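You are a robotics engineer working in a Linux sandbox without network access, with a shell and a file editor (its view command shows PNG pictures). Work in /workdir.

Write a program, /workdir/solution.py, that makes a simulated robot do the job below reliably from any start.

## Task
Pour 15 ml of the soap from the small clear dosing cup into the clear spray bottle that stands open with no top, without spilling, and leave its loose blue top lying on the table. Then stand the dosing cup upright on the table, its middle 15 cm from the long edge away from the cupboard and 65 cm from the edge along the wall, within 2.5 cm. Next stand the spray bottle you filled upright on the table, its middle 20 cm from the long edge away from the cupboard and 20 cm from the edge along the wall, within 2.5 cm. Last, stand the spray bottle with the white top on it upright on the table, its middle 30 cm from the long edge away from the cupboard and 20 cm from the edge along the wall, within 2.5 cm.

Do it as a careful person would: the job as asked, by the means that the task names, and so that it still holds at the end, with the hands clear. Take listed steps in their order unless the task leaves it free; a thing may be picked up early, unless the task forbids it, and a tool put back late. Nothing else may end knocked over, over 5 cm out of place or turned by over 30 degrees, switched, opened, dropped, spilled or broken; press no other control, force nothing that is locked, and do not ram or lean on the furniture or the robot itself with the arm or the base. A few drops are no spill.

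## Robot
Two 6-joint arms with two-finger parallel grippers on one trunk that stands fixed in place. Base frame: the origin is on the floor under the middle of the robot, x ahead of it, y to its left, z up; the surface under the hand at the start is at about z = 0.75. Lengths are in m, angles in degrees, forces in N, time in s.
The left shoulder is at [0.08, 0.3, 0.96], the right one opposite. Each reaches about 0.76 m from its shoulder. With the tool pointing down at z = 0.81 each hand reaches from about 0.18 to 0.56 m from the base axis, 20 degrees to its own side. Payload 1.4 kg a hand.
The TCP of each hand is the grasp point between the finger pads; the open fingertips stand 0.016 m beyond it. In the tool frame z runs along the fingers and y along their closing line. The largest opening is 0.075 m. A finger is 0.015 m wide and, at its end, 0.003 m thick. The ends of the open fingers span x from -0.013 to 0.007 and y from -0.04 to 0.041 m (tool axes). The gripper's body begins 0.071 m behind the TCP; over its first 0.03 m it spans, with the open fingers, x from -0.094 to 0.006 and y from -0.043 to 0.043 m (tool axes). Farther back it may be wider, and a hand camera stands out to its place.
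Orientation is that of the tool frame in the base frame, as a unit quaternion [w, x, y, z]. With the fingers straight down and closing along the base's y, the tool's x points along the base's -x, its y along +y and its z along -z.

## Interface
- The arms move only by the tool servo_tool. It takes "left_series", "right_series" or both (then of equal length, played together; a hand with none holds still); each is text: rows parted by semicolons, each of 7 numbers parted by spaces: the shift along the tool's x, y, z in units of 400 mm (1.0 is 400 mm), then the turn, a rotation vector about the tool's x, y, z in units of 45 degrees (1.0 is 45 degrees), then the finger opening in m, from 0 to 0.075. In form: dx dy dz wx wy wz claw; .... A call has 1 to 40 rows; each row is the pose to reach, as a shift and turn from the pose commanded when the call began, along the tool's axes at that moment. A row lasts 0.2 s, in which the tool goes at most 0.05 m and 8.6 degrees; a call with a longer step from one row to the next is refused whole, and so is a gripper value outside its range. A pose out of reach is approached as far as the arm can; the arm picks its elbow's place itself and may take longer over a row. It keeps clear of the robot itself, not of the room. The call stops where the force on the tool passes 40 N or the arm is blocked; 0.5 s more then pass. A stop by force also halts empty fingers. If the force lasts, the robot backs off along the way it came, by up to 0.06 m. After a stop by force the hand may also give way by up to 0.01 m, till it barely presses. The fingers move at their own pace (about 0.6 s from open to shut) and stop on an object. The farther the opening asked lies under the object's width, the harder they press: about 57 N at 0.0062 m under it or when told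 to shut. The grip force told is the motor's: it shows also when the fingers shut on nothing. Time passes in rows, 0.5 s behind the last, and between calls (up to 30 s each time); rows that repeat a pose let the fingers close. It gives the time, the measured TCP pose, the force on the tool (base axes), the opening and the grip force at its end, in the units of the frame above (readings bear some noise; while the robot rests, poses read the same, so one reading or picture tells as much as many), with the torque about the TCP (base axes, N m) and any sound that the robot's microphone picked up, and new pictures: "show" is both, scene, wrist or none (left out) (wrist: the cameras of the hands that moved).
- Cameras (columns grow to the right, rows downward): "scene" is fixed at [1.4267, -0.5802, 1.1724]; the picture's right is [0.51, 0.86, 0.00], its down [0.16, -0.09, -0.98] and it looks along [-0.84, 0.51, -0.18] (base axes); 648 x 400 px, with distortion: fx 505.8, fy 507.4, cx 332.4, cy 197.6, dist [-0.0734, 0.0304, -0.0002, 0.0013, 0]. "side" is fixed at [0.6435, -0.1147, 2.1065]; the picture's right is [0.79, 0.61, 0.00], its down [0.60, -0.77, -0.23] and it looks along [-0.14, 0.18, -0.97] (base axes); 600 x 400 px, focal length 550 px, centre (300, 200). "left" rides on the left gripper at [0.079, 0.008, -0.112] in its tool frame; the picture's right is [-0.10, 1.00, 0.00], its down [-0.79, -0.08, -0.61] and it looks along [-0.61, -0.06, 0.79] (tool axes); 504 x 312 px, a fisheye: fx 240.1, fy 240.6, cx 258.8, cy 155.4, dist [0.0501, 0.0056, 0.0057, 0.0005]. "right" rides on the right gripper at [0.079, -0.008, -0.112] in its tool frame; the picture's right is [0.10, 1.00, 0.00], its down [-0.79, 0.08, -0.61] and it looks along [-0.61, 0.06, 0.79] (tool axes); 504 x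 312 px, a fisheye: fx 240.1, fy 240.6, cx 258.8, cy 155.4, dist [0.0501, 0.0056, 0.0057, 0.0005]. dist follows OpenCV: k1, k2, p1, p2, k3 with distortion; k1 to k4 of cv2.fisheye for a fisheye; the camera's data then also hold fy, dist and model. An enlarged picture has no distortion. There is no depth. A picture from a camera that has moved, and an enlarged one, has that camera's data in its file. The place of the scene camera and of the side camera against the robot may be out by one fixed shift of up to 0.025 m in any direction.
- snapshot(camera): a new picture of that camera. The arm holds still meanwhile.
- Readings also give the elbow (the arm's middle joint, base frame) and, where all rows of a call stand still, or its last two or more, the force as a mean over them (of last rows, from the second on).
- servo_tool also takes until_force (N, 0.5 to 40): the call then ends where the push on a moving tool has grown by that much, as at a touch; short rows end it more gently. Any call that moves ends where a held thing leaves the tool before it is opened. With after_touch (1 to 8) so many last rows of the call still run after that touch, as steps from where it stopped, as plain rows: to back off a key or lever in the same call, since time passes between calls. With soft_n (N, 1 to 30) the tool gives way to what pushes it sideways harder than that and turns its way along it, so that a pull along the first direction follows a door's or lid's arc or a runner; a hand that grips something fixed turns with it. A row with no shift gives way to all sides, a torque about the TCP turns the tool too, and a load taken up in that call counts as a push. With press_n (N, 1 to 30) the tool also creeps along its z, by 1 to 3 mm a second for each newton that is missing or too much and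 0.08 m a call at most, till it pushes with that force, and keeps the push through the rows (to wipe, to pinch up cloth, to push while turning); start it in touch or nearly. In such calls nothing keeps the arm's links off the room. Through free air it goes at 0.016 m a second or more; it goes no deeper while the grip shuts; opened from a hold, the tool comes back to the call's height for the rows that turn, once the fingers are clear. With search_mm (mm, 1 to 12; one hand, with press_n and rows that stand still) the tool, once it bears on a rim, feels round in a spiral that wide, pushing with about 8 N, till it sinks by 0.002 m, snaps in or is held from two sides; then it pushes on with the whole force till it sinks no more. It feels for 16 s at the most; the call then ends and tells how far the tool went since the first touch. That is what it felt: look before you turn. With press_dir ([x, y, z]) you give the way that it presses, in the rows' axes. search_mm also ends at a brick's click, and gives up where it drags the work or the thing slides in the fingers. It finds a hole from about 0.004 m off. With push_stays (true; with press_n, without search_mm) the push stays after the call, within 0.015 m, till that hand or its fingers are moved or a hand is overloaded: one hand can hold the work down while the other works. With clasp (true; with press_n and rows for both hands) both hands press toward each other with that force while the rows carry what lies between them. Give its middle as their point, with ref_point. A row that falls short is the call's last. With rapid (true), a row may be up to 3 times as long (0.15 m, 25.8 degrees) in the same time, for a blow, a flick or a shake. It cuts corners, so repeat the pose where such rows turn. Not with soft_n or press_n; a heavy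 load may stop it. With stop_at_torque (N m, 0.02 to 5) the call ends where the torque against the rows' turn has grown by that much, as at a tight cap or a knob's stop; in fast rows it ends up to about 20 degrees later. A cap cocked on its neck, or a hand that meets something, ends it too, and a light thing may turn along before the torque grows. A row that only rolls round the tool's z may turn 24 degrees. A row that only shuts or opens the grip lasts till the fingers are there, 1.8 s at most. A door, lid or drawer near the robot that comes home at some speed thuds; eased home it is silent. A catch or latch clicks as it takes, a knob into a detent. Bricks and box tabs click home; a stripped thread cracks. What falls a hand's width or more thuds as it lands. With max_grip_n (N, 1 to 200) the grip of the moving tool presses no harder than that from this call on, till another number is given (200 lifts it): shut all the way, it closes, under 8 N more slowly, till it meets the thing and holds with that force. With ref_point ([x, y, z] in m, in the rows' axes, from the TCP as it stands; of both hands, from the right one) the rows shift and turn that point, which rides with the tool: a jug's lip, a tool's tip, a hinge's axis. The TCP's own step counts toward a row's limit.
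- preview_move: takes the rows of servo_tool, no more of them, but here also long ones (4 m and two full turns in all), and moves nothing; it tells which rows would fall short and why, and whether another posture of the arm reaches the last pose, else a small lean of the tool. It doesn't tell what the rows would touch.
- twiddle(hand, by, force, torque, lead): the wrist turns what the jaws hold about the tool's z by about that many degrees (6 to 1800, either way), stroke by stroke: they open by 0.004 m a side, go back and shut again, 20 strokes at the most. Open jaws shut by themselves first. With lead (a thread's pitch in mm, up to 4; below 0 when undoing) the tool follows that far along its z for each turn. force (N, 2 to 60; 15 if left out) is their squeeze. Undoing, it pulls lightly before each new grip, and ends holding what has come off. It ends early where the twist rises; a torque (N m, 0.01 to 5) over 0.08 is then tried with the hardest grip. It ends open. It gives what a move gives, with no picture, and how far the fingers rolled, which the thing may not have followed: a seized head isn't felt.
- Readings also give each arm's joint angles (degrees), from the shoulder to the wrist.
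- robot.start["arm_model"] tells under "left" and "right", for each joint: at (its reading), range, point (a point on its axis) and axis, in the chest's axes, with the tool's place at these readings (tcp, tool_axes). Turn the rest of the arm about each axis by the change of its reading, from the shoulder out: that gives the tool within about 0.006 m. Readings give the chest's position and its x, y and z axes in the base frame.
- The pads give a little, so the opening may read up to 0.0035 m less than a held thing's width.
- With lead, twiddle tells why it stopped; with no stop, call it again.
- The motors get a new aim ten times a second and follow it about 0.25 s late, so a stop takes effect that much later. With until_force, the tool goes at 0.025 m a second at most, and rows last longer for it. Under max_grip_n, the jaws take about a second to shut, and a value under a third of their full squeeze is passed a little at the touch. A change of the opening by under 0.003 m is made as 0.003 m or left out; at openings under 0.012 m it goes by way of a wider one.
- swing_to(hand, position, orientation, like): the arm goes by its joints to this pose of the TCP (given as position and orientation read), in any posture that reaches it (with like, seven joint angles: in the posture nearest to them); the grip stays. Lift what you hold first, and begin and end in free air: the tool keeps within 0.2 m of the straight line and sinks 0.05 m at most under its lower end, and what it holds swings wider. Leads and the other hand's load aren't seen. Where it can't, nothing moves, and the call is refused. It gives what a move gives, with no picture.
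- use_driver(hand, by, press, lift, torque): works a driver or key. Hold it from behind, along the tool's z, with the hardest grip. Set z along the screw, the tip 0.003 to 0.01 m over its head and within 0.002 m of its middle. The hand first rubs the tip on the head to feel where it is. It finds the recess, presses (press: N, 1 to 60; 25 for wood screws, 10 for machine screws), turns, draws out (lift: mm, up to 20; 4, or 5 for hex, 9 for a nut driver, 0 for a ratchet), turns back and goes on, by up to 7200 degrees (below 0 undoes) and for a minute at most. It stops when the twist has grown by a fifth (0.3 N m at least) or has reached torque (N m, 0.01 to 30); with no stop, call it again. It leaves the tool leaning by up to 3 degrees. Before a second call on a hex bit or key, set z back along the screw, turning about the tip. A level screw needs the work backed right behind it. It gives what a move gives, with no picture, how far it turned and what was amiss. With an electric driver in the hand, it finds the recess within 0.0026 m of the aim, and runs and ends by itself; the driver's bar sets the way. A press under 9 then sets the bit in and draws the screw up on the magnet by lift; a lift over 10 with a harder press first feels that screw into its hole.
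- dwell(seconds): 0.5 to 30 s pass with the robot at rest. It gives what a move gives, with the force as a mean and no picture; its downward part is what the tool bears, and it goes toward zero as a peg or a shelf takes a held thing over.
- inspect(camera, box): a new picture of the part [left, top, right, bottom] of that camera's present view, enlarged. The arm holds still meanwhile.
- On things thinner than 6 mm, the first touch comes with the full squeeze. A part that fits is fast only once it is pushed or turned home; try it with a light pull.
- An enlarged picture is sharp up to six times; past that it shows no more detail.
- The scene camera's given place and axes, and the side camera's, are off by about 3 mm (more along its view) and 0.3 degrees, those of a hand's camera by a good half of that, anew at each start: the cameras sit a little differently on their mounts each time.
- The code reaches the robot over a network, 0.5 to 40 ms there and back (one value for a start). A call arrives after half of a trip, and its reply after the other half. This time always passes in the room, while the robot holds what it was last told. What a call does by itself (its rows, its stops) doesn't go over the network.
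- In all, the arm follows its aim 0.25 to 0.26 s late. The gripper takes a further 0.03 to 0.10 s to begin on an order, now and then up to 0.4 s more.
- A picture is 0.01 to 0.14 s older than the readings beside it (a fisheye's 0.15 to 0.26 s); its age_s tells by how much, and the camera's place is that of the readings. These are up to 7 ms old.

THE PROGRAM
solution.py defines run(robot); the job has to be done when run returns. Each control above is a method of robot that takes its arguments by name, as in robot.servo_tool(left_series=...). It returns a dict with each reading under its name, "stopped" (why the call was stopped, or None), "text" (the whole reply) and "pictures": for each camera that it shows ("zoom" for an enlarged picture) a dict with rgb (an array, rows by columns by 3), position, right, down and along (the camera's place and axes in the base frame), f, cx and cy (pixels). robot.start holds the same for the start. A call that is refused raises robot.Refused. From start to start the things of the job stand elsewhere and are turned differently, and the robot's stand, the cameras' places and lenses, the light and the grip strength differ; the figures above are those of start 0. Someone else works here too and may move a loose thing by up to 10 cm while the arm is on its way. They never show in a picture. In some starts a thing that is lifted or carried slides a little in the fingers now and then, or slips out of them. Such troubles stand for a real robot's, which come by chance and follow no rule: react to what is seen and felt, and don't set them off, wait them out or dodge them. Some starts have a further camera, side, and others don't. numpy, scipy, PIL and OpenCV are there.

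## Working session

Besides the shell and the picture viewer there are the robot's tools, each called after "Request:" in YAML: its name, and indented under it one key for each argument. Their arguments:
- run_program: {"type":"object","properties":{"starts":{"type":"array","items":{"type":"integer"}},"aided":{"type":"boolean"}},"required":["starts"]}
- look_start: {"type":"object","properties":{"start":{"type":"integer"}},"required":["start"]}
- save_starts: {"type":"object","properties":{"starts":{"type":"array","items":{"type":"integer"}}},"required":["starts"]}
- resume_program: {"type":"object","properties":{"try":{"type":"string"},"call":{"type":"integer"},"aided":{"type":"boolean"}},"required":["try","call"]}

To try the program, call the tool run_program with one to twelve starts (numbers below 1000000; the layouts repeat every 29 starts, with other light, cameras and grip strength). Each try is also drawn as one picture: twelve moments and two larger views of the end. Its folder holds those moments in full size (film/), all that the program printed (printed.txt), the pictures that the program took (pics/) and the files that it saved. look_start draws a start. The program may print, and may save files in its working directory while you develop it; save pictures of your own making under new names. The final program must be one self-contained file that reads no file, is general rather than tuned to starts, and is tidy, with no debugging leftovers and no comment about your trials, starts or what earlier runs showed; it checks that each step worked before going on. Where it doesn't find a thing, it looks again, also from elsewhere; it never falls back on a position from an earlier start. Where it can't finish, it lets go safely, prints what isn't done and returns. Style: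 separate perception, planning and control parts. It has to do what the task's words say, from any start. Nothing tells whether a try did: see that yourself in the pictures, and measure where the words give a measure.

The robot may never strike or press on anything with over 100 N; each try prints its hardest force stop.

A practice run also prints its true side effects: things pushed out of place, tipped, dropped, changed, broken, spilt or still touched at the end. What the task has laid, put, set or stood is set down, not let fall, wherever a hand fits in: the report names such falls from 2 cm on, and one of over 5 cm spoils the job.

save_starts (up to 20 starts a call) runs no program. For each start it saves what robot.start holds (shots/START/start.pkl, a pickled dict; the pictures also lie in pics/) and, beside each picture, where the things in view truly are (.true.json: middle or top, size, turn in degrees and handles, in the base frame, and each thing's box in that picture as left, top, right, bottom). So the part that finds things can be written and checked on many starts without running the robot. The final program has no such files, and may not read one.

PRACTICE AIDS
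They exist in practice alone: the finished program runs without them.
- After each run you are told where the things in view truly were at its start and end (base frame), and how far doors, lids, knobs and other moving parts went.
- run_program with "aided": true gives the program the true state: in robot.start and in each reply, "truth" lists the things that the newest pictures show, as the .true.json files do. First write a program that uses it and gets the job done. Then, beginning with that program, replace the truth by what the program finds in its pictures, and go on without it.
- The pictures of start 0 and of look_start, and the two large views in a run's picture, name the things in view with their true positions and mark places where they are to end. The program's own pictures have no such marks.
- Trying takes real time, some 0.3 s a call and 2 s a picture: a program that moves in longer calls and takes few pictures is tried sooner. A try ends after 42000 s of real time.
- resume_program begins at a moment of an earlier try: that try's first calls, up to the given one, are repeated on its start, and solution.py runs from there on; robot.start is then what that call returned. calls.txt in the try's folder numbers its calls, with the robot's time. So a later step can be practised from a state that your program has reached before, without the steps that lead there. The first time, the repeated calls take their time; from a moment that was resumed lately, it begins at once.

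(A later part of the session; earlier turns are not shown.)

```bash
cd /workdir && sed -n 520,1040p solution.py
```

```text
def discrepancy(shape, expected, found):
    """The shift of a thing's middle and the turn of its axis from where it was expected to its fit."""
    shift = apply(found.pose, shape.middle) - apply(expected, shape.middle)
    return np.r_[shift, rotvec(align(expected, found.pose)[:3, :3])]


def standing(foot, eye):
    """The upright pose on the table that lies on the line of sight to a thing's foot."""
    return pose(eye + (foot - eye) * (TABLE_Z - eye[2]) / (foot[2] - eye[2]))


def soap_amount(view, shape, T):
    """The soap in a vessel that stands at T, read off the far shore of its surface."""
    levels, band = np.arange(-0.002, 0.046, 0.0001), 10
    angles = heading_of(-apply(inv(T), view.eye)) + np.linspace(-55, 55, 45) * DEG
    r = shape.bore_at(levels)[:, None]
    shores = np.dstack([r * np.cos(angles), r * np.sin(angles), levels[:, None] + 0 * angles])
    green = np.median(view.sample(view.tint(SOAP), apply(T, shores)), 1)
    drop = np.convolve(green, np.repeat([-1, 1], band) / band, 'valid')
    return shape.volume_at(levels[drop.argmax() + band] - MENISCUS) if drop.max() > 0.02 else 0.0


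def wood_border(view, grid):
    """For each point of a grid on the table: the length of wood border that faces -x, and +y, there."""
    wood = view.tint(WOOD)
    pixels, borders = view.project(grid), []
    for axis, sign in ((0, 1), (1, -1)):
        tangent, inward = unit(np.gradient(pixels, axis=1 - axis)), sign * np.gradient(pixels, axis=axis)
        inward = 2 * unit(inward - tangent * (inward * tangent).sum(-1, keepdims=True))
        inside, outside = (cv2.remap(wood, np.float32(pixels + d), None, cv2.INTER_LINEAR, borderValue=np.nan)
                           for d in (inward, -inward))
        borders.append(np.nan_to_num(np.tanh((inside - outside) / 0.08)) * norm(grid[0, 1] - grid[0, 0]))
    return np.array(borders)


def find_table(views):
    """The pose of the table's near corner at the wall, with x along the wall, or None."""
    grid = table_grid(np.arange(0.12, 0.9, 0.003), np.arange(-0.4, 0.75, 0.003))

    def best_corner(yaw):
        R = rot(UP * yaw)
        long_edge, wall_edge = np.mean([wood_border(view, grid @ R.T) for view in views], 0)
        long_edge, wall_edge = long_edge.cumsum(1), wall_edge[::-1].cumsum(0)[::-1]
        i = np.unravel_index((long_edge + wall_edge).argmax(), long_edge.shape)
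        return long_edge[i] + wall_edge[i], yaw, min(long_edge[i], wall_edge[i]), pose(R @ grid[i], R)

    yaw = 0
    for steps in (np.arange(-20, 21) * DEG, np.arange(-3, 4) * DEG / 4):
        _, yaw, seen, table = max(map(best_corner, yaw + steps))
    return table if seen > 0.05 else None


def find_clutter(views, table, poses):
    """Points in whatever else is on the table: it stands out from the wood in all views that show it."""
    grid = table_grid(np.arange(0.08, 0.62, 0.01), np.arange(-0.95, -0.06, 0.01)).reshape(-1, 1, 3)
    columns = apply(table, grid + UP * (np.arange(0.01, 0.12, 0.01)[:, None] - TABLE_Z))
    seen = np.array([view.shows(columns) for view in views])
    filled = seen.any(0)
    for view, shown in zip(views, seen):
        green = cv2.GaussianBlur(view.rgb[..., 1], (0, 0), 1)
        wood = cv2.medianBlur(green, int(0.13 / view.pixel_size(columns.mean((0, 1)))) | 1)
        odd = np.uint8((green > 1.8 * wood) & (view.tint(WOOD) < 0.06))
        for shape, T in poses.items():
            cv2.fillConvexPoly(odd, cv2.convexHull(np.int32(view.project(shape.hull(T, 0.005)))), 0)
        filled &= (view.sample(cv2.dilate(odd, np.ones((3, 3))), columns) > 0) | ~shown
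    return columns[np.logical_and.accumulate(filled, 1)]


class Camera:
    """Takes enlarged pictures of given parts of the room. It is fixed, or rides on an arm."""

    def __init__(self, robot, name, arm=None):
        self.robot, self.name, self.arm = robot, name, arm
        self.lens = robot.start['pictures'][name]
        self.size = np.array(self.lens['rgb'].shape[1::-1])
        self.mount = inv(arm.pose if arm else np.eye(4)) @ camera_pose(self.lens)
        self.error, self.lean = (0.005, 3 * DEG) if arm else (0.0015, 0.3 * DEG)  # how far off it shows things

    @property
    def pose(self):
        return self.arm.pose @ self.mount if self.arm else self.mount

    def is_above(self, T):
        return unit(self.pose[:3, 3] - T[:3, 3])[2] > 0.8

    def centred(self, seen, point):
        """A fixed copy of the camera, shifted so that what it has seen lies in line with the point."""
        twin, ray = copy.copy(self), unit(seen - self.pose[:3, 3])
        twin.arm, twin.error, twin.mount = None, 0.0004, pose(np.cross(ray, np.cross(ray, seen - point))) @ self.pose
        return twin

    def pixels(self, X):
        d = apply(inv(self.pose), X)
        angle = np.arctan2(norm(d[:, :2]), d[:, 2])
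        t = angle if self.lens.get('model') == 'fisheye' else np.tan(np.minimum(angle, 1))
        k1, k2 = self.lens.get('dist', (0, 0))[:2]
        radius = self.lens['f'] * t * (1 + k1 * t ** 2 + k2 * t ** 4)
        return unit(d[:, :2]) * radius[:, None] + [self.lens['cx'], self.lens['cy']]

    def enlarge(self, low, high, blinds=NO_BLINDS):
        box = [int(v) for v in (*np.maximum(low, 0), *np.minimum(high, self.size))]
        return View(self.robot.inspect(camera=self.name, box=box)['pictures']['zoom'], self.pose, blinds)

    def look(self, X, blinds=NO_BLINDS):
        """A view that holds these points, or None if their middle lies outside the picture."""
        pixels = self.pixels(X)
        middle = (pixels.min(0) + pixels.max(0)) / 2
        half = np.maximum(np.ptp(pixels, axis=0), self.size.min() / 6) / 2
        inside = ((middle > 0) & (middle < self.size)).all()
        return self.enlarge(middle - half, middle + half, blinds) if inside else None

    def overview(self, zoom):
        """One large view of the table, put together from enlarged parts."""
        size, f = self.size * zoom, self.lens['f'] * zoom
        centre = np.array([self.lens['cx'], self.lens['cy']]) * zoom
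        canvas = np.zeros((size[1], size[0], 3), np.uint8)
        tiles = self.pixels(SEARCH_AREA[::8, ::8].reshape(-1, 3)) * zoom // self.size
        for tile in np.unique(tiles[((tiles >= 0) & (tiles < zoom)).all(1)], axis=0):
            part = self.enlarge(tile * self.size / zoom - 5, (tile + 1) * self.size / zoom + 5)
            M = np.column_stack([np.eye(2) * f / part.f, centre - part.centre * f / part.f])
            cv2.warpAffine(part.rgb, M, size.tolist(), canvas, borderMode=cv2.BORDER_TRANSPARENT)
        return View(dict(rgb=canvas, f=f, cx=centre[0], cy=centre[1]), self.pose)

    def measure(self, shape, expected, reach, lean, blinds):
        """The thing's fit in a new picture, or None if it is hidden or not near the expected pose."""
        eye = self.pose[:3, 3]
        if in_sight(shape.contour(expected, eye)[0], eye, blinds).mean() < 0.3:
            return None
        view = self.look(shape.hull(expected, reach + 0.005), blinds)
        found = view and fit(view, shape, expected, reach, lean)
        return found if found and found.score > SEEN else None

    def search(self, shape, overview, blinds):
        """The thing's fit wherever it stands, or None; its likeliest places get a closer look."""
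        guesses = [fit(overview, shape, pose(place), 0.003, self.lean) for place in likely_places(overview, shape)]
        fits = []
        for guess in sorted(guesses, key=lambda f: -f.score)[:3]:
            found = self.measure(shape, guess.pose, 0.008, self.lean, blinds)
            if found and found.score > RECOGNISED and abs(found.pose[2, 3] - TABLE_Z) < 0.05:
                fits.append(found)
                if found.score > CERTAIN:
                    break
        return max(fits, key=lambda f: f.score, default=None)


class Room:
    """What is known of the table and of the things that stand on it."""

    def __init__(self, robot, arms):
        self.cameras = [Camera(robot, name) for name in ('scene', 'side') if name in robot.start['pictures']]
        self.arms, self.aligned = arms, set()
        self.poses, self.table, self.clutter = {}, None, np.empty((0, 3))

    def place(self, from_long_edge, from_wall):
        return apply(self.table, [from_long_edge, -from_wall, 0])

    def missing(self):
        return [shape for shape in SHAPES if shape not in self.poses]

    def all_poses(self):
        return {**self.poses, **{arm.load: arm.load_pose for arm in self.arms if arm.load}}

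    def onlookers(self, busy=None):
        """The fixed cameras and those of the hands that are not busy."""
        return self.cameras + [arm.camera for arm in self.arms if arm is not busy]

    def blinds(self, shape):
        """Spheres for all that may hide the thing: the arms and the other things."""
        others = [other.spheres(T) for other, T in self.all_poses().items() if other is not shape]
        return np.vstack(others + [arm.spheres for arm in self.arms])

    def measure(self, camera, shape, reach):
        lean = camera.lean if shape in self.poses else 5 * DEG
        return camera.measure(shape, self.all_poses()[shape], reach, lean, self.blinds(shape))

    def locate(self, camera, shape):
        """The fit of a standing thing about its known place, or None."""
        slack = camera.arm.slack(apply(self.poses[shape], shape.middle)) if camera.arm else 0
        return self.measure(camera, shape, min(0.01 + slack, 0.09))

    def sight(self, arm, shape, reach=None):
        """Clues to a hand's pose from its camera's view of a standing thing."""
        found = self.measure(arm.camera, shape, reach) if reach else self.locate(arm.camera, shape)
        return [arm.clue(shape, self.poses[shape], found, hand=-1)] if found else []

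    def track(self, arm, cameras, reach):
        """Clues to the pose of a hand's load from other cameras."""
        return [arm.clue(arm.load, arm.load_pose, found, scatter(camera.error, 1.5 * DEG), hand=1, hold=1)
                for camera in cameras if (found := self.measure(camera, arm.load, reach))]

    def orient(self, arm, shapes):
        """Correct the hand's pose by those of the things that its camera shows. Tells whether there are any."""
        nearest_first = sorted(shapes, key=lambda shape: norm(self.poses[shape][:3, 3] - arm.pose[:3, 3]))
        return any([arm.learn(self.sight(arm, shape)) for shape in nearest_first])

    def survey(self):
        """Find the things and the table afresh, and shift the fixed cameras so that they agree on them."""
        self.poses, views = {}, []
        for camera in self.cameras:
            view = camera.overview(3)
            fits = {shape: camera.search(shape, view, self.blinds(shape)) for shape in SHAPES}
            feet, shift = {shape: found.pose[:3, 3] for shape, found in fits.items() if found}, np.zeros(3)
            if feet and camera not in self.aligned:
                errors = [self.poses[shape][:3, 3] - foot for shape, foot in feet.items() if shape in self.poses]
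                errors = [error for error in errors if norm(error) < 0.06]
                shift = np.median(errors or [UP * (TABLE_Z - foot[2]) for foot in feet.values()], 0)
                camera.mount, view.eye = pose(shift) @ camera.mount, view.eye + shift
                self.aligned.add(camera)
            for shape, foot in feet.items():
                self.poses.setdefault(shape, standing(foot + shift, view.eye))
            views.append(view)
        if self.table is None:
            self.table = find_table(views)

    def search(self, arm):
        """Look for what is still missing with a hand's camera."""
        self.orient(arm, self.poses)
        view = arm.camera.overview(3)
        for shape in self.missing():
            found = arm.camera.search(shape, view, self.blinds(shape))
            if found:
                self.poses[shape] = pose(np.r_[found.pose[:2, 3], TABLE_Z])
        if self.table is None:
            self.table = find_table([view])

    def follow(self, shape, cameras):
        """The pose of a standing thing where it was or round about, or None if no camera shows it."""
        for camera in cameras:
            found = self.measure(camera, shape, 0.01 + 3 * camera.error)
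            if found and found.score > RECOGNISED:
                return standing(found.pose[:3, 3], found.view.eye)
        around = apply(self.poses[shape], revolve([(0.15, 0), (0.15, shape.height)]).reshape(-1, 3))
        for camera in cameras:
            view = camera.look(around)
            found = view and camera.search(shape, view, self.blinds(shape))
            if found and norm(found.pose[:2, 3] - self.poses[shape][:2, 3]) < 0.15:
                return standing(found.pose[:3, 3], found.view.eye)
        return None

    def update(self, busy=None):
        """Look at all that stands again. Tells how far each thing that is in sight has moved."""
        before = dict(self.poses)
        seen = {shape: T for shape in before if (T := self.follow(shape, self.cameras)) is not None}
        self.poses.update(seen)
        for arm in self.arms:
            if arm is not busy and before.keys() - seen.keys() and self.orient(arm, seen):
                for shape in before.keys() - seen.keys():
                    if (T := self.follow(shape, [arm.camera])) is not None:
                        seen[shape] = T if norm(T[:3, 3] - before[shape][:3, 3]) > 0.02 else before[shape]
                self.poses.update(seen)
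        self.clutter = find_clutter([camera.overview(1) for camera in self.cameras], self.table, self.all_poses())
        return {shape: norm(T[:3, 3] - before[shape][:3, 3]) for shape, T in seen.items()}

    def amount_in(self, shape):
        """The soap in a standing vessel, by the cameras that show it best; a flat view counts the most."""
        cameras = [camera for camera in self.onlookers() if not camera.is_above(self.poses[shape])]
        fits = [found for camera in cameras if (found := self.locate(camera, shape))]
        if not fits:
            raise Trouble(f'the level in the {shape.name} is not seen')
        best = max(found.score for found in fits)
        amounts, slopes = np.transpose([(soap_amount(view, shape, T), unit(view.eye - T[:3, 3])[2])
                                        for T, score, _, view in fits if score > best - 0.08])
        return np.average(amounts, weights=(amounts > 0) / slopes ** 2 + 1e-6)

    def height_of(self, arm):
        """How high the arm's load hangs: where the line of sight to its foot passes over its place."""
        T = arm.load_pose
        for camera in self.onlookers(arm):
            found = not camera.is_above(T) and self.measure(camera, arm.load, 0.012)
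            if found:
                eye, ray = found.view.eye, found.pose[:3, 3] - found.view.eye
                return eye[2] + ray[2] * norm(T[:2, 3] - eye[:2]) / norm(ray[:2]) - TABLE_Z
        return T[2, 3] - TABLE_Z


# ---------------------------------------------------------------------------------------------------
# Planning
# ---------------------------------------------------------------------------------------------------

LIP = np.array([CUP.radius, 0.0, CUP.height])  # in the frame of a cup that pours along its x
CURL = 0.006  # soap curls back under the lip by so much
GAP = 0.014  # between the cup's wall and the bottle's rim
SPIN = 35 * DEG  # with more the lower finger touches the stream, with less the hand hides the cup
EASY = 0.5  # a plan that costs more is worth moving a thing for

Plan = namedtuple('Plan', 'cost choice')
NO_PLAN = Plan(np.inf, None)


def cheapest(plans):
    return min([NO_PLAN, *plans], key=lambda plan: plan.cost)


def chosen(plan, purpose):
    if plan.cost == np.inf:
        raise Trouble(f'there is no clear way to {purpose}')
    return plan.choice


def penalty(margin, comfort):
    """Nothing for a comfortable margin, 1 for none, and infinite beyond."""
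    return np.where(margin >= 0, np.maximum(1 - margin / comfort, 0) ** 2, np.inf)


def strain(arm, way):
    """The cost of a way of the hand for bringing joints near their limits or the elbow near straight."""
    q, model = arm.joints(way), arm.model
    margins = np.minimum((q - model.low) / DEG - [5, 5, 24, 5, 8, 10], (model.high - q) / DEG - [5, 5, 8, 5, 8, 10])
    return penalty(margins.min(-2), np.array([10, 10, 25, 15, 40, 12])).sum(-1)


def opening_for(shape):
    return min(2 * shape.radius + 0.026, MAX_OPENING)


def hand_axes(heading, pitch):
    """The tool's axes with level jaws, pointing along the heading and down by the pitch."""
    return rot(UP * heading) @ rot([0, np.pi / 2 + pitch, 0])


def hold_for(shape, pitch):
    """The thing's pose in the tool frame when it is taken from the side.

    The cup is taken a little short of its middle, which keeps the fingertips away from the stream.
    """
    return inv(pose([-0.0025 if shape is CUP else 0, 0, shape.grip_height], hand_axes(0, pitch)))


def clearance(shape, hold):
    """How far the open hand stays above the table when the thing that it holds stands there."""
    spheres = carried(inv(hold), hand_spheres(opening_for(shape)))
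    return np.min(spheres[:, 2] - spheres[:, 3])


def for_standing(shape, hold):
    """The hold to reckon with in standing a thing.

    If it has slid so far that the hand would meet the table first, it may lean a little and stay just above.
    """
    holds = {lean: turn_about(hold[:3, 3], [0, lean * DEG, 0]) @ hold for lean in range(-4, 5)}
    lacks = {lean: max(0.003 - clearance(shape, T), 0) for lean, T in holds.items()}
    lean = min(holds, key=lambda lean: lacks[lean] + 0.001 * abs(lean))
    return holds[lean] @ pose(-UP * lacks[lean])


def approach(hand):
    """The way to a grasp: over the table with the thing in the hand camera's view, before it, and at it."""
    heading = heading_of(hand[:3, 2])
    over = np.r_[hand[:2, 3], TABLE_Z + 0.17] - 0.09 * direction(heading)
    return [pose(over, hand_axes(heading, 55 * DEG)), hand @ pose([0, 0, -0.065]), hand]


def lookout(model, turn=4 * DEG, distance=0.26):
    """A pose close to the arm's base and above the things, from which the hand's camera overlooks them."""
    place = np.r_[model.points[0, :2], TABLE_Z + 0.21] + distance * direction(model.inward * turn)
    return pose(place, hand_axes(model.inward * 30 * DEG, 40 * DEG))


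def retreat(arm):
    """Waypoints to the arm's lookout: backward from between the things as far as needed, and up."""
    home = lookout(arm.model)
    for distance in (0.05, 0.1) if arm.pose[2, 3] < TABLE_Z + 0.12 else ():
        back = arm.pose @ pose([0, 0, -distance])
        waypoints = [back, raised(back, TABLE_Z + 0.19), home]
        if np.isfinite(arm.joints(through(waypoints, 0.02, 5 * DEG))).all():
            return waypoints
    return [raised(arm.pose, TABLE_Z + 0.16), home]


class Pour(namedtuple('Pour', 'bottle heading spin')):
    """A way to pour: toward the heading, with the hand turned by spin about the cup's axis."""

    def cup(self, tilt, gap):
        """The cup's pose at a tilt, with its wall the gap above the bottle's rim."""
        slope = np.pi / 2 - tilt - np.arctan2(CUP.radius - CUP.radius_at(0), CUP.height)
        overhang = OPEN_BOTTLE.radius_at(OPEN_BOTTLE.height) + CURL
        height = OPEN_BOTTLE.height + gap + np.clip(overhang * np.tan(slope), 0, CUP.height)
        lip = apply(self.bottle, UP * height) + CURL * direction(self.heading)
        return pose(lip, rot(UP * self.heading) @ rot([0, tilt, 0])) @ pose(-LIP, rot(UP * self.spin))

    def sweep(self, tilts, gaps):
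        """The cup's poses from one tilt and gap to another."""
        count = int(np.ptp(tilts) / (6 * DEG)) + 2
        return np.array([self.cup(*stage) for stage in zip(np.linspace(*tilts, count), np.linspace(*gaps, count))])

    @property
    def lip(self):
        return rot(UP * -self.spin) @ LIP


def brimming_tilt(amount):
    """The tilt at which this amount of soap stands level with the cup's lip."""
    step = 0.0004
    x, z = np.meshgrid(np.arange(-CUP.radius, CUP.radius, step), np.arange(CUP.floor + step / 2, CUP.height, step))
    cells = 2e6 * step ** 2 * np.sqrt(np.maximum(CUP.bore_at(z) ** 2 - x ** 2, 0)).ravel()
    tilts = np.arctan2(CUP.height - z, CUP.bore_at(CUP.height) - x).ravel()
    order = np.argsort(-tilts)
    return np.interp(max(amount, 0.1), cells[order].cumsum(), tilts[order])


def draining_tilt(amount):
    """The tilt that leaves this amount in the cup: thick soap heaps up behind the lip before it runs off."""
    return brimming_tilt(amount) + np.interp(amount, [3, 7, 14], [9, 7, 5.3]) * DEG


class Planner:
    """Weighs the arms' moves among things that stand at the given poses."""

    def __init__(self, room, poses):
        self.room, self.poses = room, poses
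        self.things = {shape: shape.spheres(T) for shape, T in poses.items()}

    def supposing(self, shape, place):
        return Planner(self.room, {**self.poses, shape: pose(place)})

    def without(self, shape):
        return Planner(self.room, {other: T for other, T in self.poses.items() if other is not shape})

    def crowding(self, arm, way, spheres, comfort, target=None):
        """The cost of taking the spheres along the way for coming near the wall, the other hand or a thing."""
        centres, radii = apply(way, spheres[:, :3]).reshape(-1, 3), np.tile(spheres[:, 3], len(way))
        cost = penalty(np.min(-apply(inv(self.room.table), centres)[:, 1] - radii), 0.05)
        obstacles = {**self.things, **{other: other.parked for other in self.room.arms if other is not arm}}
        for obstacle, others in obstacles.items():
            gap = np.min(cdist(centres, others[:, :3]) - others[:, 3] - radii[:, None])
            cost += penalty(gap - 0.002, 0.005 if obstacle is target else comfort)
        clutter = self.room.clutter
        near = ((clutter > centres.min(0) - 0.05) & (clutter < centres.max(0) + 0.05)).all(1)
        return cost + min(penalty(np.min(cdist(centres, clutter[near]) - radii[:, None], initial=1), 0.02), 3)

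    def stand(self, arm, shape, place, hold):
        """The hand's pose at a thing that stands at the place, such that it gets there and away."""
        hands = pose(place, rot(UP * np.arange(0, 360, 8)[:, None] * DEG)) @ inv(hold)
        there, spheres, plans = self.supposing(shape, place), hand_spheres(opening_for(shape)), []
        for hand in hands[strain(arm, hands[:, None]) < np.inf]:
            way = through(approach(hand), 0.02, np.pi)
            slant = 1 - np.cos(heading_of(hand[:3, 2]) - heading_of(place - arm.model.points[0]))
            plans.append(Plan(strain(arm, way) + there.crowding(arm, way, spheres, 0.025, shape) + 0.2 * slant, hand))
        return cheapest(plans)

    def put(self, arm, shape, place, hold):
        cost, hand = self.stand(arm, shape, place, hold)
        return Plan(cost + self.without(shape).crowding(arm, pose([place]), shape.spheres(np.eye(4)), 0.02), hand)

    def carrying(self, arm, waypoints):
        """The cost of one way to carry the arm's load; away from its ends it should keep well clear."""
        way = through([arm.pose, *waypoints], 0.012, 5 * DEG)
        if not np.isfinite(arm.joints(way)).all():
            return np.inf
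        spheres = np.vstack([hand_spheres(arm.width), arm.load.spheres(arm.hold)])
        cost = min(self.crowding(arm, way, spheres, 0.015), 10) + min(strain(arm, way), 5)
        far = cdist(way[:, :2, 3], way[[0, -1], :2, 3]).min(1) > 0.03
        return cost + (2 * self.crowding(arm, way[far], spheres, 0.04) if far.any() else 0)

    def route(self, arm, goal):
        """Waypoints for carrying the arm's load to the goal: low round the things rather than over them."""
        start, plans = arm.pose, []
        aside = direction(heading_of(goal[:3, 3] - start[:3, 3]) + np.pi / 2)
        low, high = sorted([start[2, 3], goal[2, 3]])
        shares, detours = np.array([0.1, 0.3, 0.5, 0.7, 0.9]), np.arange(-0.15, 0.16, 0.03)
        for lift, via, detour in itertools.product(np.arange(0, 0.19, 0.03), blend(start, goal, shares), detours):
            cost = 1.8 * (low + lift > high) + 4 * lift + abs(detour)
            if cost < cheapest(plans).cost:
                waypoints = [raised(T, low + lift) for T in (start, pose(aside * detour) @ via, goal)] + [goal]
                plans.append(Plan(cost + self.carrying(arm, waypoints), waypoints))
        return cheapest(plans)

    def pouring(self, arm, hold, pour, first, last):
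        """The cost of one way to pour, from the tilt at which the soap reaches the lip to the last."""
        running = pour.sweep((first, last + 2 * DEG), (GAP, GAP)) @ inv(hold)
        way = np.concatenate([pour.sweep((0, first), (0.03, 0.03)) @ inv(hold), running])
        cost = strain(arm, way) + self.crowding(arm, way, hand_spheres(CUP.width), 0.02, OPEN_BOTTLE)
        cost += self.without(OPEN_BOTTLE).crowding(arm, way, CUP.spheres(hold), 0.02)
        # The wrist's play tips over where its yaw passes the middle, which must not happen over the bottle.
        return cost + penalty(np.abs(arm.joints(running)[:, 4] - np.pi / 2).min(), 12 * DEG)

    def pour(self, arm, hold, first, last):
        """The way to pour: across the arm, and near enough to leave it reach to spare should the cup slide."""
        bottle, inward, plans = self.poses[OPEN_BOTTLE], arm.model.inward, []
        outward = bottle[:2, 3] - arm.model.points[0, :2]
        stretch = (max(norm(outward) - 0.5, 0) / 0.07) ** 2
        for across in range(55, 116, 10):
            pour = Pour(bottle, heading_of(outward) + inward * across * DEG, -inward * SPIN)
            plans.append(Plan(self.pouring(arm, hold, pour, first, last) + stretch + ((across - 85) / 100) ** 2, pour))
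        return cheapest(plans)

    def grasp(self, shape, use):
        """The arm and the hand's pose for taking a thing; use tells what a hold will then cost the arm."""
        plans = []
        for arm, pitch in itertools.product(self.room.arms, range(25, 51, 5)):
            hold = hold_for(shape, pitch * DEG)
            cost, hand = self.stand(arm, shape, self.poses[shape][:3, 3], hold)
            cost += penalty(clearance(shape, hold), 0.015) + ((pitch - 39) / 30) ** 2
            if cost < np.inf:
                plans.append(Plan(cost + use(arm, hold), (arm, hand)))
        return cheapest(plans)

    def carry(self, shape, place):
        return self.grasp(shape, lambda arm, hold: self.put(arm, shape, place, hold).cost)

    def dosing(self, first, last):
        """The grasp of the cup for pouring and for standing it at its goal afterwards."""
        rest, goal = self.without(CUP), self.room.place(*GOALS[CUP])
        return self.grasp(CUP, lambda arm, hold: rest.pour(arm, hold, first, last).cost
                          + min(rest.put(arm, CUP, goal, hold).cost, 2))

    def spots(self, near):
        """Places in the middle of the table where a thing may stand for a while, the nearest first."""
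        grid = itertools.product(np.arange(0.08, 0.33, 0.06), np.arange(0.33, 0.72, 0.06))
        return sorted((self.room.place(*where) for where in grid), key=lambda spot: norm(spot - near))

    def rearrangement(self, shapes, step):
        """Which thing to stand where, so that the step (a function of a planner) becomes easy."""
        plans = []
        for shape in shapes:
            for spot in self.spots(self.poses[shape][:3, 3]):
                cost = step(self.supposing(shape, spot)).cost
                if cost < cheapest(plans).cost:
                    plans.append(Plan(cost + self.carry(shape, spot).cost / 3, (shape, spot)))
                if cheapest(plans).cost < EASY / 4:
```

```bash
cd /workdir && sed -n 1040,1562p solution.py
```

```text
                if cheapest(plans).cost < EASY / 4:
                    return cheapest(plans)
        return cheapest(plans)


# ---------------------------------------------------------------------------------------------------
# Control
# ---------------------------------------------------------------------------------------------------

CARRY_HEIGHT = 0.025
LONG_SLIDE = 0.045  # a load that has slipped is looked for so far off
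ARMS_APART = 0.022  # the robot lets its hands come no closer


def errors(shift=0.0, turn=0.0, slide=0.0, swivel=0.0):
    """The covariance of a hand's shift and turn, and of its load's slide and swivel between the pads."""
    return np.diag(np.repeat([shift, turn, slide, swivel], [3, 3, 2, 1]) ** 2)


UNKNOWN = errors(0.015, 3 * DEG)  # how far off a hand may be before it has seen anything
PLAY = errors(0.005, 2 * DEG)  # how far it may jump by the play in its joints
SLIP = errors(slide=0.012, swivel=10 * DEG)
CREEP = errors(slide=0.002, swivel=2.5 * DEG)  # a slip too small to notice

Clue = namedtuple('Clue', 'score surprise effect doubt')


def fuse(doubt, clues):
    """Estimate the errors as a Kalman filter does, leaving out the clues that contradict better ones.

    Gives the weight of the clues that agree, the errors, and the doubt that remains.
    """
    support, error = 0, np.zeros(len(doubt))
    for score, surprise, H, noise in sorted(clues, key=lambda clue: -clue.score):
        rest, weights = surprise - H @ error, inv(H @ doubt @ H.T + noise)
        if rest @ weights @ rest < 30:
            gain = doubt @ H.T @ weights
            support, error, doubt = support + score - 0.5, error + gain @ rest, doubt - gain @ H @ doubt
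    return support, error, doubt


class Arm:
    """One arm, moved and read in the room frame."""

    def __init__(self, robot, side):
        self.robot, self.side = robot, side
        self.model = ArmModel(robot.start, side)
        self.note(robot.start)
        self.command, self.opening = self.reading, MAX_OPENING
        self.friction, self.sag = np.array([0.2, 0.65, 0.35, 0.35, 0.42, 0.27]) * DEG, np.zeros(6)
        self.forget()
        self.camera = Camera(robot, side, self)
        self.parked = carried(lookout(self.model), hand_spheres(MAX_OPENING)) + [0, 0, 0, ARMS_APART]

    def forget(self):
        """Start afresh, with an empty hand that is taken to be where it is read."""
        self.shift, self.twist, self.doubt = np.eye(4), np.eye(4), UNKNOWN
        self.load = self.hold = self.seen_hold = None  # the load's pose in the tool frame: reckoned, and last seen

    def note(self, reply):
        R = Rotation.from_quat(np.roll(reply[f'{self.side}_orientation'], -1)).as_matrix()
        self.reading, self.width = pose(reply[f'{self.side}_position'], R), reply[f'{self.side}_gripper_width']

    @property
    def pose(self):
        return self.shift @ self.reading @ self.twist

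    @property
    def load_pose(self):
        return self.pose @ self.hold

    @property
    def holding(self):
        return self.load is not None and self.opening == 0 and self.width > 0.01

    @property
    def spheres(self):
        links = self.model.spheres(np.nan_to_num(self.model.joints(self.reading)))
        return np.vstack([carried(self.shift, links), carried(self.pose, hand_spheres(self.width))])

    def joints(self, T):
        return self.model.joints(inv(self.shift) @ T @ inv(self.twist))

    def leverage(self, point):
        """How the errors of the hand and of its hold shift and turn a thing at the point."""
        tcp, (x, jaws, z), wrist = self.pose[:3, 3], self.pose[:3, :3].T, apply(self.pose, WRIST)
        H = np.eye(6, 9)
        H[:3, 3:] = np.transpose([*np.cross(np.eye(3), point - wrist), x, z, np.cross(jaws, point - tcp)])
        H[3:, 8] = jaws
        return H

    def slack(self, point):
        """How far from its place a thing at the point may show to the hand's camera."""
        H = self.leverage(point)[:3, :6]
        return 2 * np.sqrt(np.linalg.eigvalsh(H @ self.doubt[:6, :6] @ H.T)[-1])

    def clue(self, shape, expected, found, doubt=0, hand=0, hold=0):
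        """What a fit tells of the errors of the hand and of its hold, which show in it with the given signs."""
        effect = self.leverage(apply(expected, shape.middle)) * np.repeat([hand, hold], [6, 3])
        return Clue(found.score, discrepancy(shape, expected, found), effect, found.doubt + doubt)

    def learn(self, clues):
        """Correct the hand's pose and its hold. Tells whether any of the clues was believable.

        They are taken to have jumped only if that agrees with clearly more of what is seen.
        """
        steady, jumped = fuse(self.doubt, clues), fuse(self.doubt + PLAY + CREEP, clues)
        support, error, self.doubt = jumped if jumped[0] > steady[0] + 0.25 else steady
        seen = pose(error[:3]) @ turn_about(apply(self.pose, WRIST), error[3:6]) @ self.pose
        self.twist = turn_about(WRIST, rotvec(self.reading[:3, :3].T @ seen[:3, :3]))
        self.shift = pose(apply(seen, WRIST) - apply(self.reading, WRIST))
        if self.load:
            self.hold = pose([error[6], 0, error[7]], rot([0, error[8], 0])) @ self.hold
        return support > 0

    def play(self, commands, **options):
        commands = through([self.command, *commands], 0.045, 8 * DEG)
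        for first in range(0, len(commands), 40):
            part = commands[first:first + 40]
            steps = inv(self.command) @ part
            rows = np.hstack([steps[:, :3, 3] / 0.4, rotvec(steps[:, :3, :3]) / (45 * DEG)])
            series = '; '.join(' '.join(f'{v:.6f}' for v in (*row, self.opening)) for row in rows)
            reply = self.robot.servo_tool(**{f'{self.side}_series': series}, **options)
            self.note(reply)
            self.command = self.reading if reply['stopped'] else part[-1]
            if reply['stopped']:
                raise Trouble(f"the {self.side} arm was stopped: {reply['stopped']}")

    def follow(self, way, free=True):
        """Go through the poses, leading each joint by what its friction holds it back.

        A move through free air also serves to learn that lead better.
        """
        goals, change = self.joints(way), inv(self.pose) @ way[-1]
        if not np.isfinite(goals).all():
            raise Trouble(f'the {self.side} arm does not reach that far')
        length, turn = norm(change[:3, 3]), norm(rotvec(change[:3, :3]))
        self.doubt = self.doubt + errors(0.0002 + 0.02 * length + 0.002 * turn, 0.001 + 0.1 * length + 0.04 * turn)
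        mark, sense, aims = self.model.joints(self.reading), np.zeros(6), []
        for q in goals:
            moving = np.abs(q - mark) > 0.1 * DEG
            sense, mark = np.where(moving, np.sign(q - mark), sense), np.where(moving, q, mark)
            aims.append(q + self.sag + sense * self.friction)
        self.play(self.model.tool(np.array(aims)))
        miss = np.nan_to_num(goals[-1] - self.model.joints(self.reading))
        if free and np.abs(miss).max() > 2 * DEG:
            self.command = self.model.tool(aims[-1] - miss)
        elif free:
            lesson = 0.07 * np.clip(miss, -0.6 * DEG, 0.6 * DEG)
            self.sag, self.friction = self.sag + lesson * np.abs(sense), self.friction + lesson * sense

    def move(self, *waypoints, step=0.025, within=0.01):
        """Go through the waypoints, and make sure of the last."""
        goal = waypoints[-1]
        for attempt in range(4):
            self.follow(through([self.pose, *waypoints], step, 6 * DEG, eased=True))
            miss, waypoints = norm(goal[:3, 3] - self.pose[:3, 3]), [goal]
            if miss < within:
                return
            if attempt and miss > within + 0.007:
                raise Trouble(f'the {self.side} arm is held back')

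    def grip(self, opening, **options):
        self.opening = opening
        self.play([self.command] * 4, **options)

    def wait(self, seconds):
        self.note(self.robot.dwell(seconds=seconds))


class Handler:
    """Takes up, carries and stands things, guided by the cameras."""

    def __init__(self, robot):
        self.arms = [Arm(robot, side) for side in ('right', 'left')]
        self.room = Room(robot, self.arms)

    @property
    def planner(self):
        return Planner(self.room, self.room.poses)

    def other(self, arm):
        return self.arms[1 - self.arms.index(arm)]

    def view_load(self, arm):
        view = arm.holding and arm.camera.look(arm.load.hull(arm.load_pose, 0.025), self.room.blinds(arm.load))
        if not view:
            raise Trouble(f'the {arm.load.name} is not in the {arm.side} hand')
        return view

    def has_slipped(self, arm):
        """See whether the load has slid in the fingers, and take note of how it sits now."""
        shape, before = arm.load, arm.pose @ arm.seen_hold
        found = fit_held(self.view_load(arm), shape, before, arm.pose)
        slide = discrepancy(shape, before, found)
        if found.score > 0.45 and slide @ inv(found.doubt) @ slide < 16:
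            return False
        if found.score > SEEN:
            arm.seen_hold, arm.doubt = inv(arm.pose) @ found.pose, arm.doubt + SLIP
            found = found._replace(pose=align(before, found.pose) @ arm.load_pose)
            arm.learn([arm.clue(shape, arm.load_pose, found, scatter(0.002, 3 * DEG), hold=1)])
        if found.score < CERTAIN:
            arm.doubt = arm.doubt + SLIP
        return True

    def track_load(self, arm, reach):
        arm.learn(self.room.track(arm, self.room.onlookers(arm), reach))

    def take_bearings(self, arm, shape):
        if not arm.learn(self.room.sight(arm, shape)):
            raise Trouble(f'the {shape.name} is not where it was')

    def draw_near(self, arm, shape, near):
        """Go before the thing and look, again and from higher up if need be, till it shows where it is expected."""
        for rise in (0, 0.01, 0.025, 0.025):
            post = pose(UP * rise) @ near
            arm.move(post, step=0.015, within=0.006)
            if arm.learn(self.room.sight(arm, shape)) and norm(arm.pose[:3, 3] - post[:3, 3]) < 0.01:
                return
        raise Trouble(f'the {shape.name} is not clearly seen')

    def take(self, shape, arm, hand):
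        room = self.room
        over, near, _ = approach(hand)
        grasp = inv(room.poses[shape]) @ np.array([near, hand])
        arm.opening = MAX_OPENING
        arm.move(over)
        if max(room.update(arm).values(), default=0) > 0.01:
            raise Trouble('a thing has been moved')
        room.orient(self.other(arm), room.poses)
        near, hand = room.poses[shape] @ grasp
        arm.opening = opening_for(shape)
        self.take_bearings(arm, shape)
        self.draw_near(arm, shape, near)
        arm.move(near, hand, step=0.015, within=0.004)
        self.take_bearings(arm, shape)
        arm.move(hand, step=0.015, within=0.002)
        self.lift(arm, shape)

    def lift(self, arm, shape):
        """Raise the thing that stands between the fingers; if it slides far, stand it back."""
        place = self.room.poses[shape][:3, 3]
        self.close_on(arm, shape)
        arm.move(pose(UP * CARRY_HEIGHT) @ arm.pose, step=0.008, within=0.007)
        self.track_load(arm, LONG_SLIDE if self.has_slipped(arm) else 0.012)
        if inv(arm.hold)[2, 3] > shape.grip_height + 0.015:
            self.set_down(arm, place)
            raise Trouble(f'the {shape.name} has slid in the fingers')

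    def close_on(self, arm, shape):
        facing = pose(0 * UP, rot(UP * heading_of(arm.pose[:3, 2])))
        arm.load, arm.hold = shape, inv(arm.pose) @ self.room.poses.pop(shape) @ facing
        arm.seen_hold, arm.doubt = arm.hold, np.pad(arm.doubt[:6, :6], (0, 3)) + CREEP
        arm.grip(0, max_grip_n=shape.grip_force)
        found = refine(self.view_load(arm), shape, arm.load_pose, 0.0025, DEG)
        if found.score > SEEN:
            arm.hold = arm.seen_hold = inv(arm.pose) @ align(arm.load_pose, found.pose) @ arm.load_pose

    def travel(self, arm, hand):
        arm.move(*chosen(self.planner.route(arm, hand), f'carry the {arm.load.name}'))

    def put(self, arm, place):
        shape = arm.load
        self.has_slipped(arm)
        hand = chosen(self.planner.put(arm, shape, place, for_standing(shape, arm.hold)), f'stand the {shape.name}')
        self.travel(arm, pose(UP * CARRY_HEIGHT) @ hand)
        self.set_down(arm, place)

    def set_down(self, arm, place):
        """Bring the load upright just over the place, lower it, and take the hand away."""
        shape, arm.doubt = arm.load, arm.doubt + CREEP
        for look in range(4):
            slipped = self.has_slipped(arm)
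            if look and not slipped:
                break
            self.track_load(arm, LONG_SLIDE if slipped else 0.03)
            upright = align(arm.pose @ for_standing(shape, arm.hold), pose(place + UP * 0.007))
            arm.move(upright @ arm.pose, step=0.008, within=0.003)
        self.touch_down(arm)
        arm.grip(opening_for(shape))
        self.room.poses[shape], arm.load = pose(place), None
        self.park(arm)

    def touch_down(self, arm):
        """Lower the load in small steps till it is seen to sink no more, but keep the hand off the table."""
        height, lowest = self.room.height_of(arm), max(0.002 - clearance(arm.load, arm.hold), -0.007)
        for _ in range(4):
            step = min(height - lowest, 0.005)
            if step < 0.0015:
                return
            arm.follow(between(arm.pose, pose(UP * -step) @ arm.pose, 0.002, DEG), free=False)
            before, height = height, self.room.height_of(arm)
            if before - height < 0.4 * step and height < 0.006:
                return

    def park(self, arm):
        arm.move(*retreat(arm))

    def let_go(self, arm):
        """Stand what the arm holds at a free place nearby, and take the hand away."""
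        if arm.holding:
            self.room.update(arm)
            below, planner = np.r_[arm.load_pose[:2, 3], TABLE_Z], self.planner
            hold = for_standing(arm.load, arm.hold)
            plans = [Plan(planner.put(arm, arm.load, spot, hold).cost + norm(spot - below), spot)
                     for spot in [below, *planner.spots(below)]]
            self.put(arm, chosen(cheapest(plans), f'stand the {arm.load.name}'))
        else:
            arm.grip(arm.opening or MAX_OPENING)
            arm.forget()
            self.park(arm)

    def survey(self):
        """Clear the hands and find everything, with the hands' cameras if the fixed ones do not."""
        room = self.room
        for arm in self.arms:
            self.let_go(arm)
        room.survey()
        for post, arm in itertools.product([(), (42 * DEG, 0.33)], self.arms):
            if room.missing() or room.table is None:
                arm.move(lookout(arm.model, *post))
                room.search(arm)
                self.park(arm)
        if room.missing() or room.table is None:
            raise Trouble(f"the {room.missing()[0].name if room.missing() else 'table'} is not found standing")
        room.update()


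class Doser:
    """Pours from the cup in an arm's hand, while the other cameras watch the lip and the level in the bottle."""

    def __init__(self, handler, arm):
        self.handler, self.room, self.arm = handler, handler.room, arm
        self.sightings = {}  # the onlookers' best fits of the bottle
        self.gauges = {}  # these cameras centred on the bottle's mouth, with the bottle's pose as each shows it
        self.room.update(arm)
        self.centre_gauges()

    def centre_gauges(self):
        """Look at the bottle from all sides; the hand may have hidden it from some of them so far."""
        room, other, mouth = self.room, self.handler.other(self.arm), UP * OPEN_BOTTLE.height
        if other.camera not in self.sightings:
            room.orient(other, [OPEN_BOTTLE])
        for camera in room.onlookers(self.arm):
            found = room.measure(camera, OPEN_BOTTLE, 0.006)
            if found and found.score >= self.sightings.get(camera, found).score:
                self.sightings[camera] = found
        self.gauges = {}
        for camera, found in self.sightings.items():
            gauge = camera.centred(apply(found.pose, mouth), apply(room.poses[OPEN_BOTTLE], mouth))
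            self.gauges[gauge] = gauge.pose @ inv(camera.pose) @ found.pose

    def bottle_stands(self):
        for gauge, bottle in self.gauges.items():
            found = self.room.measure(gauge, OPEN_BOTTLE, 0.006)
            if found and norm(np.cross(unit(bottle[:3, 3] - found.view.eye), (found.pose - bottle)[:3, 3])) < 0.004:
                return True
        return False

    def level(self, gauge):
        view = gauge.look(OPEN_BOTTLE.hull(self.gauges[gauge], 0.005))
        return soap_amount(view, OPEN_BOTTLE, self.gauges[gauge]) if view else 0.0

    def aim(self, pour, reach, slipped):
        """Correct the cup's pose against the bottle."""
        arm, room = self.arm, self.room
        if not self.bottle_stands():
            raise Trouble('the open spray bottle is not where it was')
        if not arm.learn(room.track(arm, self.gauges, reach) + room.sight(arm, OPEN_BOTTLE)):
            raise Trouble('the cup is not seen over the bottle')
        way = pour.sweep((55 * DEG, 80 * DEG), (GAP, GAP)) @ inv(arm.hold)
        if slipped and self.handler.planner.crowding(arm, way, hand_spheres(arm.width), 0.02) == np.inf:
            raise Trouble('the cup has slid too far to pour')

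    def steer(self):
        """Correct the cup's drift by a quick look. Tells whether that did."""
        arm, room = self.arm, self.room
        return arm.learn(room.track(arm, self.gauges, DRIFT) + room.sight(arm, OPEN_BOTTLE, DRIFT))

    def tip(self, cups, turn):
        self.arm.follow(through([self.arm.pose, *cups @ inv(self.arm.hold)], 0.008, turn))

    def pour(self, first, last):
        """Pour, from the tilt at which the soap reaches the lip to the last. Gives the tilt reached.

        The cup is aimed before the soap runs, and then tilted steadily, since a stream that halts clogs the neck.
        The level in the bottle shows late, so it may end the pouring sooner but never prolongs it.
        """
        arm, handler = self.arm, self.handler
        pour = chosen(handler.planner.pour(arm, arm.hold, first, last), 'pour')
        back = pose(-0.02 * direction(pour.heading))  # from there the hand's camera sees the mouth
        handler.travel(arm, back @ pour.cup(0, 0.03) @ inv(arm.hold))
        handler.has_slipped(arm)
        self.centre_gauges()
        levels = [gauge for gauge in self.gauges if not gauge.is_above(pour.bottle) and self.level(gauge) < DOSE - 4]
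        tilt = first - 15 * DEG
        try:
            self.tip(back @ pour.sweep((0, tilt), (0.03, 0.03)), 3 * DEG)
            self.aim(pour, 0.035, handler.has_slipped(arm))
            arm.move(back @ pour.cup(first - 5 * DEG, 0.02) @ inv(arm.hold), step=0.008)
            self.aim(pour, 0.012, handler.has_slipped(arm))
            tilt = first
            arm.move(pour.cup(tilt, GAP) @ inv(arm.hold), step=0.008, within=0.002)
            self.aim(pour, 0.01, handler.has_slipped(arm))
            for tilt in np.linspace(first, last, int((last - first) / (3 * DEG)) + 2)[1:]:
                self.tip(pour.cup(tilt, GAP)[None], 0.5 * DEG)
                if min(map(self.level, levels), default=0) > DOSE - 1.5:
                    break
                slipped = handler.has_slipped(arm)
                if slipped or tilt < first + 6 * DEG or not self.steer():
                    self.aim(pour, 0.01, slipped)
            arm.wait(1.5)
            return tilt_of(arm.load_pose)
        finally:
            if arm.holding:
                self.withdraw(pour, tilt)

    def withdraw(self, pour, tilt):
        """Let the last drop fall into the mouth, then lift the cup and bring it upright."""
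        lip, less = apply(self.arm.load_pose, pour.lip), tilt - 15 * DEG
        cups = pour.sweep((tilt, less), (GAP, GAP + 0.003))
        self.tip(pose(lip - apply(cups[0], pour.lip)) @ cups[1:], 2 * DEG)
        self.arm.wait(2)
        self.tip(pour.sweep((less, 0), (0.03, 0.03)), 4 * DEG)


# ---------------------------------------------------------------------------------------------------
# The job
# ---------------------------------------------------------------------------------------------------

class Job:
    """The task's steps. Each looks at how things stand first, so that it can be taken up again."""

    def __init__(self, robot):
        self.handler, self.troubles = Handler(robot), (Trouble, robot.Refused, ValueError, cv2.error)
        self.room, self.surveyed, self.placed = self.handler.room, False, []
        self.fill, self.steepest = 0.0, 0.0  # what the cup held at first, and how far it has been tilted

    def look(self):
        unseen = self.room.poses.keys() - self.room.update().keys()
        if unseen:
            raise Trouble(f'the {unseen.pop().name} is not where it was')

    def prepare(self, step, purpose):
        """Plan a step, after standing a thing elsewhere if the step would be awkward as things are."""
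        plan = step(self.handler.planner)
        if plan.cost > EASY:
            loose = [shape for shape in (OPEN_BOTTLE, CUP, CAPPED_BOTTLE) if shape not in self.placed]
            cost, choice = self.handler.planner.rearrangement(loose, step)
            if cost + EASY / 2 < plan.cost:
                self.carry(*choice, *self.handler.planner.carry(*choice).choice)
                plan = step(self.handler.planner)
        return chosen(plan, purpose)

    def carry(self, shape, place, arm, hand):
        self.handler.take(shape, arm, hand)
        self.handler.put(arm, place)
        self.look()

    def dose(self):
        """Pour till the bottle's level or the cup's shows the dose; the cup is stood at its goal to read them."""
        for _ in range(3):
            seen = self.room.amount_in(CUP)
            self.fill = max(self.fill, seen)
            left = min(self.fill, seen + FILM)
            lack = DOSE - (self.fill - left)
            received = self.room.amount_in(OPEN_BOTTLE) if lack < 4 else 0.0
            if min(lack, DOSE - received) < 1.5:
                print(f'The cup shows {seen:.1f} of its {self.fill:.1f} ml, and the bottle {received:.1f} ml.')
                return
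            if seen < 1:
                raise Trouble('no soap is seen in the cup')
            first = brimming_tilt(left)
            last = draining_tilt(self.fill - DOSE) + np.clip(self.steepest - draining_tilt(left), 0, 6 * DEG)
            arm, hand = self.prepare(lambda planner: planner.dosing(first, last), 'pour')
            self.handler.take(CUP, arm, hand)
            self.steepest = Doser(self.handler, arm).pour(first, last)
            self.handler.put(arm, self.room.place(*GOALS[CUP]))
            self.look()
        raise Trouble('the bottle holds too little')

    def stand(self, shape):
        goal = self.room.place(*GOALS[shape])
        for tolerance in (0.014, 0.014, 0.018):
            if norm(self.room.poses[shape][:3, 3] - goal) < tolerance:
                self.placed.append(shape)
                return
            self.carry(shape, goal, *self.prepare(lambda planner: planner.carry(shape, goal), f'move the {shape.name}'))
        raise Trouble(f'the {shape.name} keeps missing its place')

    def attempt(self, step, *args):
        """Take a step, starting over with a new survey after trouble. Tells whether it got done."""
        for _ in range(6):
            try:
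                if not self.surveyed:
                    self.handler.survey()
                    self.surveyed = True
                step(*args)
                return True
            except self.troubles as trouble:
                print(f'Starting over: {trouble}.')
                self.surveyed = False
        return False

    def give_up(self):
        for arm in self.handler.arms:
            try:
                self.handler.let_go(arm)
            except self.troubles as trouble:
                print(f'The {arm.side} hand is not clear: {trouble}.')


def run(robot):
    job = Job(robot)
    steps = [(f'pouring {DOSE:.0f} ml into the open spray bottle', job.dose)]
    steps += [(f'standing the {shape.name} at its place', job.stand, shape) for shape in SHAPES]
    steps += steps[1:]  # things may have been moved meanwhile
    for number, (_, *step) in enumerate(steps):
        if not job.attempt(*step):
            job.give_up()
            print('Not done:', '; '.join(what for what, *_ in steps[number:max(number + 1, 4)]))
            return
    print('Done.')
```

```bash
cd /workdir && for d in runs/037_*; do echo "$d: $(cat $d/printed.txt | tr '\n' ' ')  pics: $(ls $d/pics 2>/dev/null | wc -l)"; done; cat dev/v.py
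```

```text
runs/037_start426: The cup shows 1.6 of its 19.5 ml, and the bottle 17.2 ml. Done.   pics: 442
runs/037_start427: The cup shows 4.3 of its 20.4 ml, and the bottle 14.8 ml. Done.   pics: 418
runs/037_start428: The cup shows 1.0 of its 19.9 ml, and the bottle 15.0 ml. Done.   pics: 488
runs/037_start429: The cup shows 3.8 of its 19.6 ml, and the bottle 15.2 ml. Done.   pics: 496
runs/037_start430: The cup shows 3.6 of its 20.3 ml, and the bottle 16.0 ml. Done.   pics: 438
runs/037_start431: The cup shows 2.6 of its 20.2 ml, and the bottle 15.0 ml. Starting over: the spray bottle with the white top has slid in the fingers. Done.   pics: 514
runs/037_start432: The cup shows 2.7 of its 20.3 ml, and the bottle 15.1 ml. Done.   pics: 484
runs/037_start433: The cup shows 3.5 of its 20.2 ml, and the bottle 16.2 ml. Done.   pics: 474
runs/037_start434: The cup shows 3.8 of its 19.9 ml, and the bottle 15.4 ml. Done.   pics: 446
runs/037_start435: The cup shows 1.6 of its 20.0 ml, and the bottle 16.4 ml. Done.   pics: 498
runs/037_start436: The cup shows 4.1 of its 20.3 ml, and the bottle 15.4 ml. Done.   pics: 442
runs/037_start437: The cup shows 4.5 of its 20.3 ml, and the bottle 14.4 ml. Done.   pics: 490
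import sys; sys.path.insert(0,'/workdir/dev'); from raw import *
r=Raw(sys.argv[1]); B=np.array([*map(float,sys.argv[2:4]),.75]); out=[]
spans=np.array(sys.argv[4:],float).reshape(-1,2); last=-9
for n,c in enumerate(r.shots):
    if any(a<=c[1]<=b for a,b in spans) and r.cam(n+1)=='scene':
        v=r.view(n+1)
        if v.f>1500 and (v.shows(B+UP*.03) or v.shows(B+UP*.12)): out.append(crop(v,np.vstack([ball(B+UP*.01,.035),ball(B+UP*.14,.035)]),(160,400),'#%d %.1f'%(n+1,v.t)))
print(len(out)); sheet(out,10)
```

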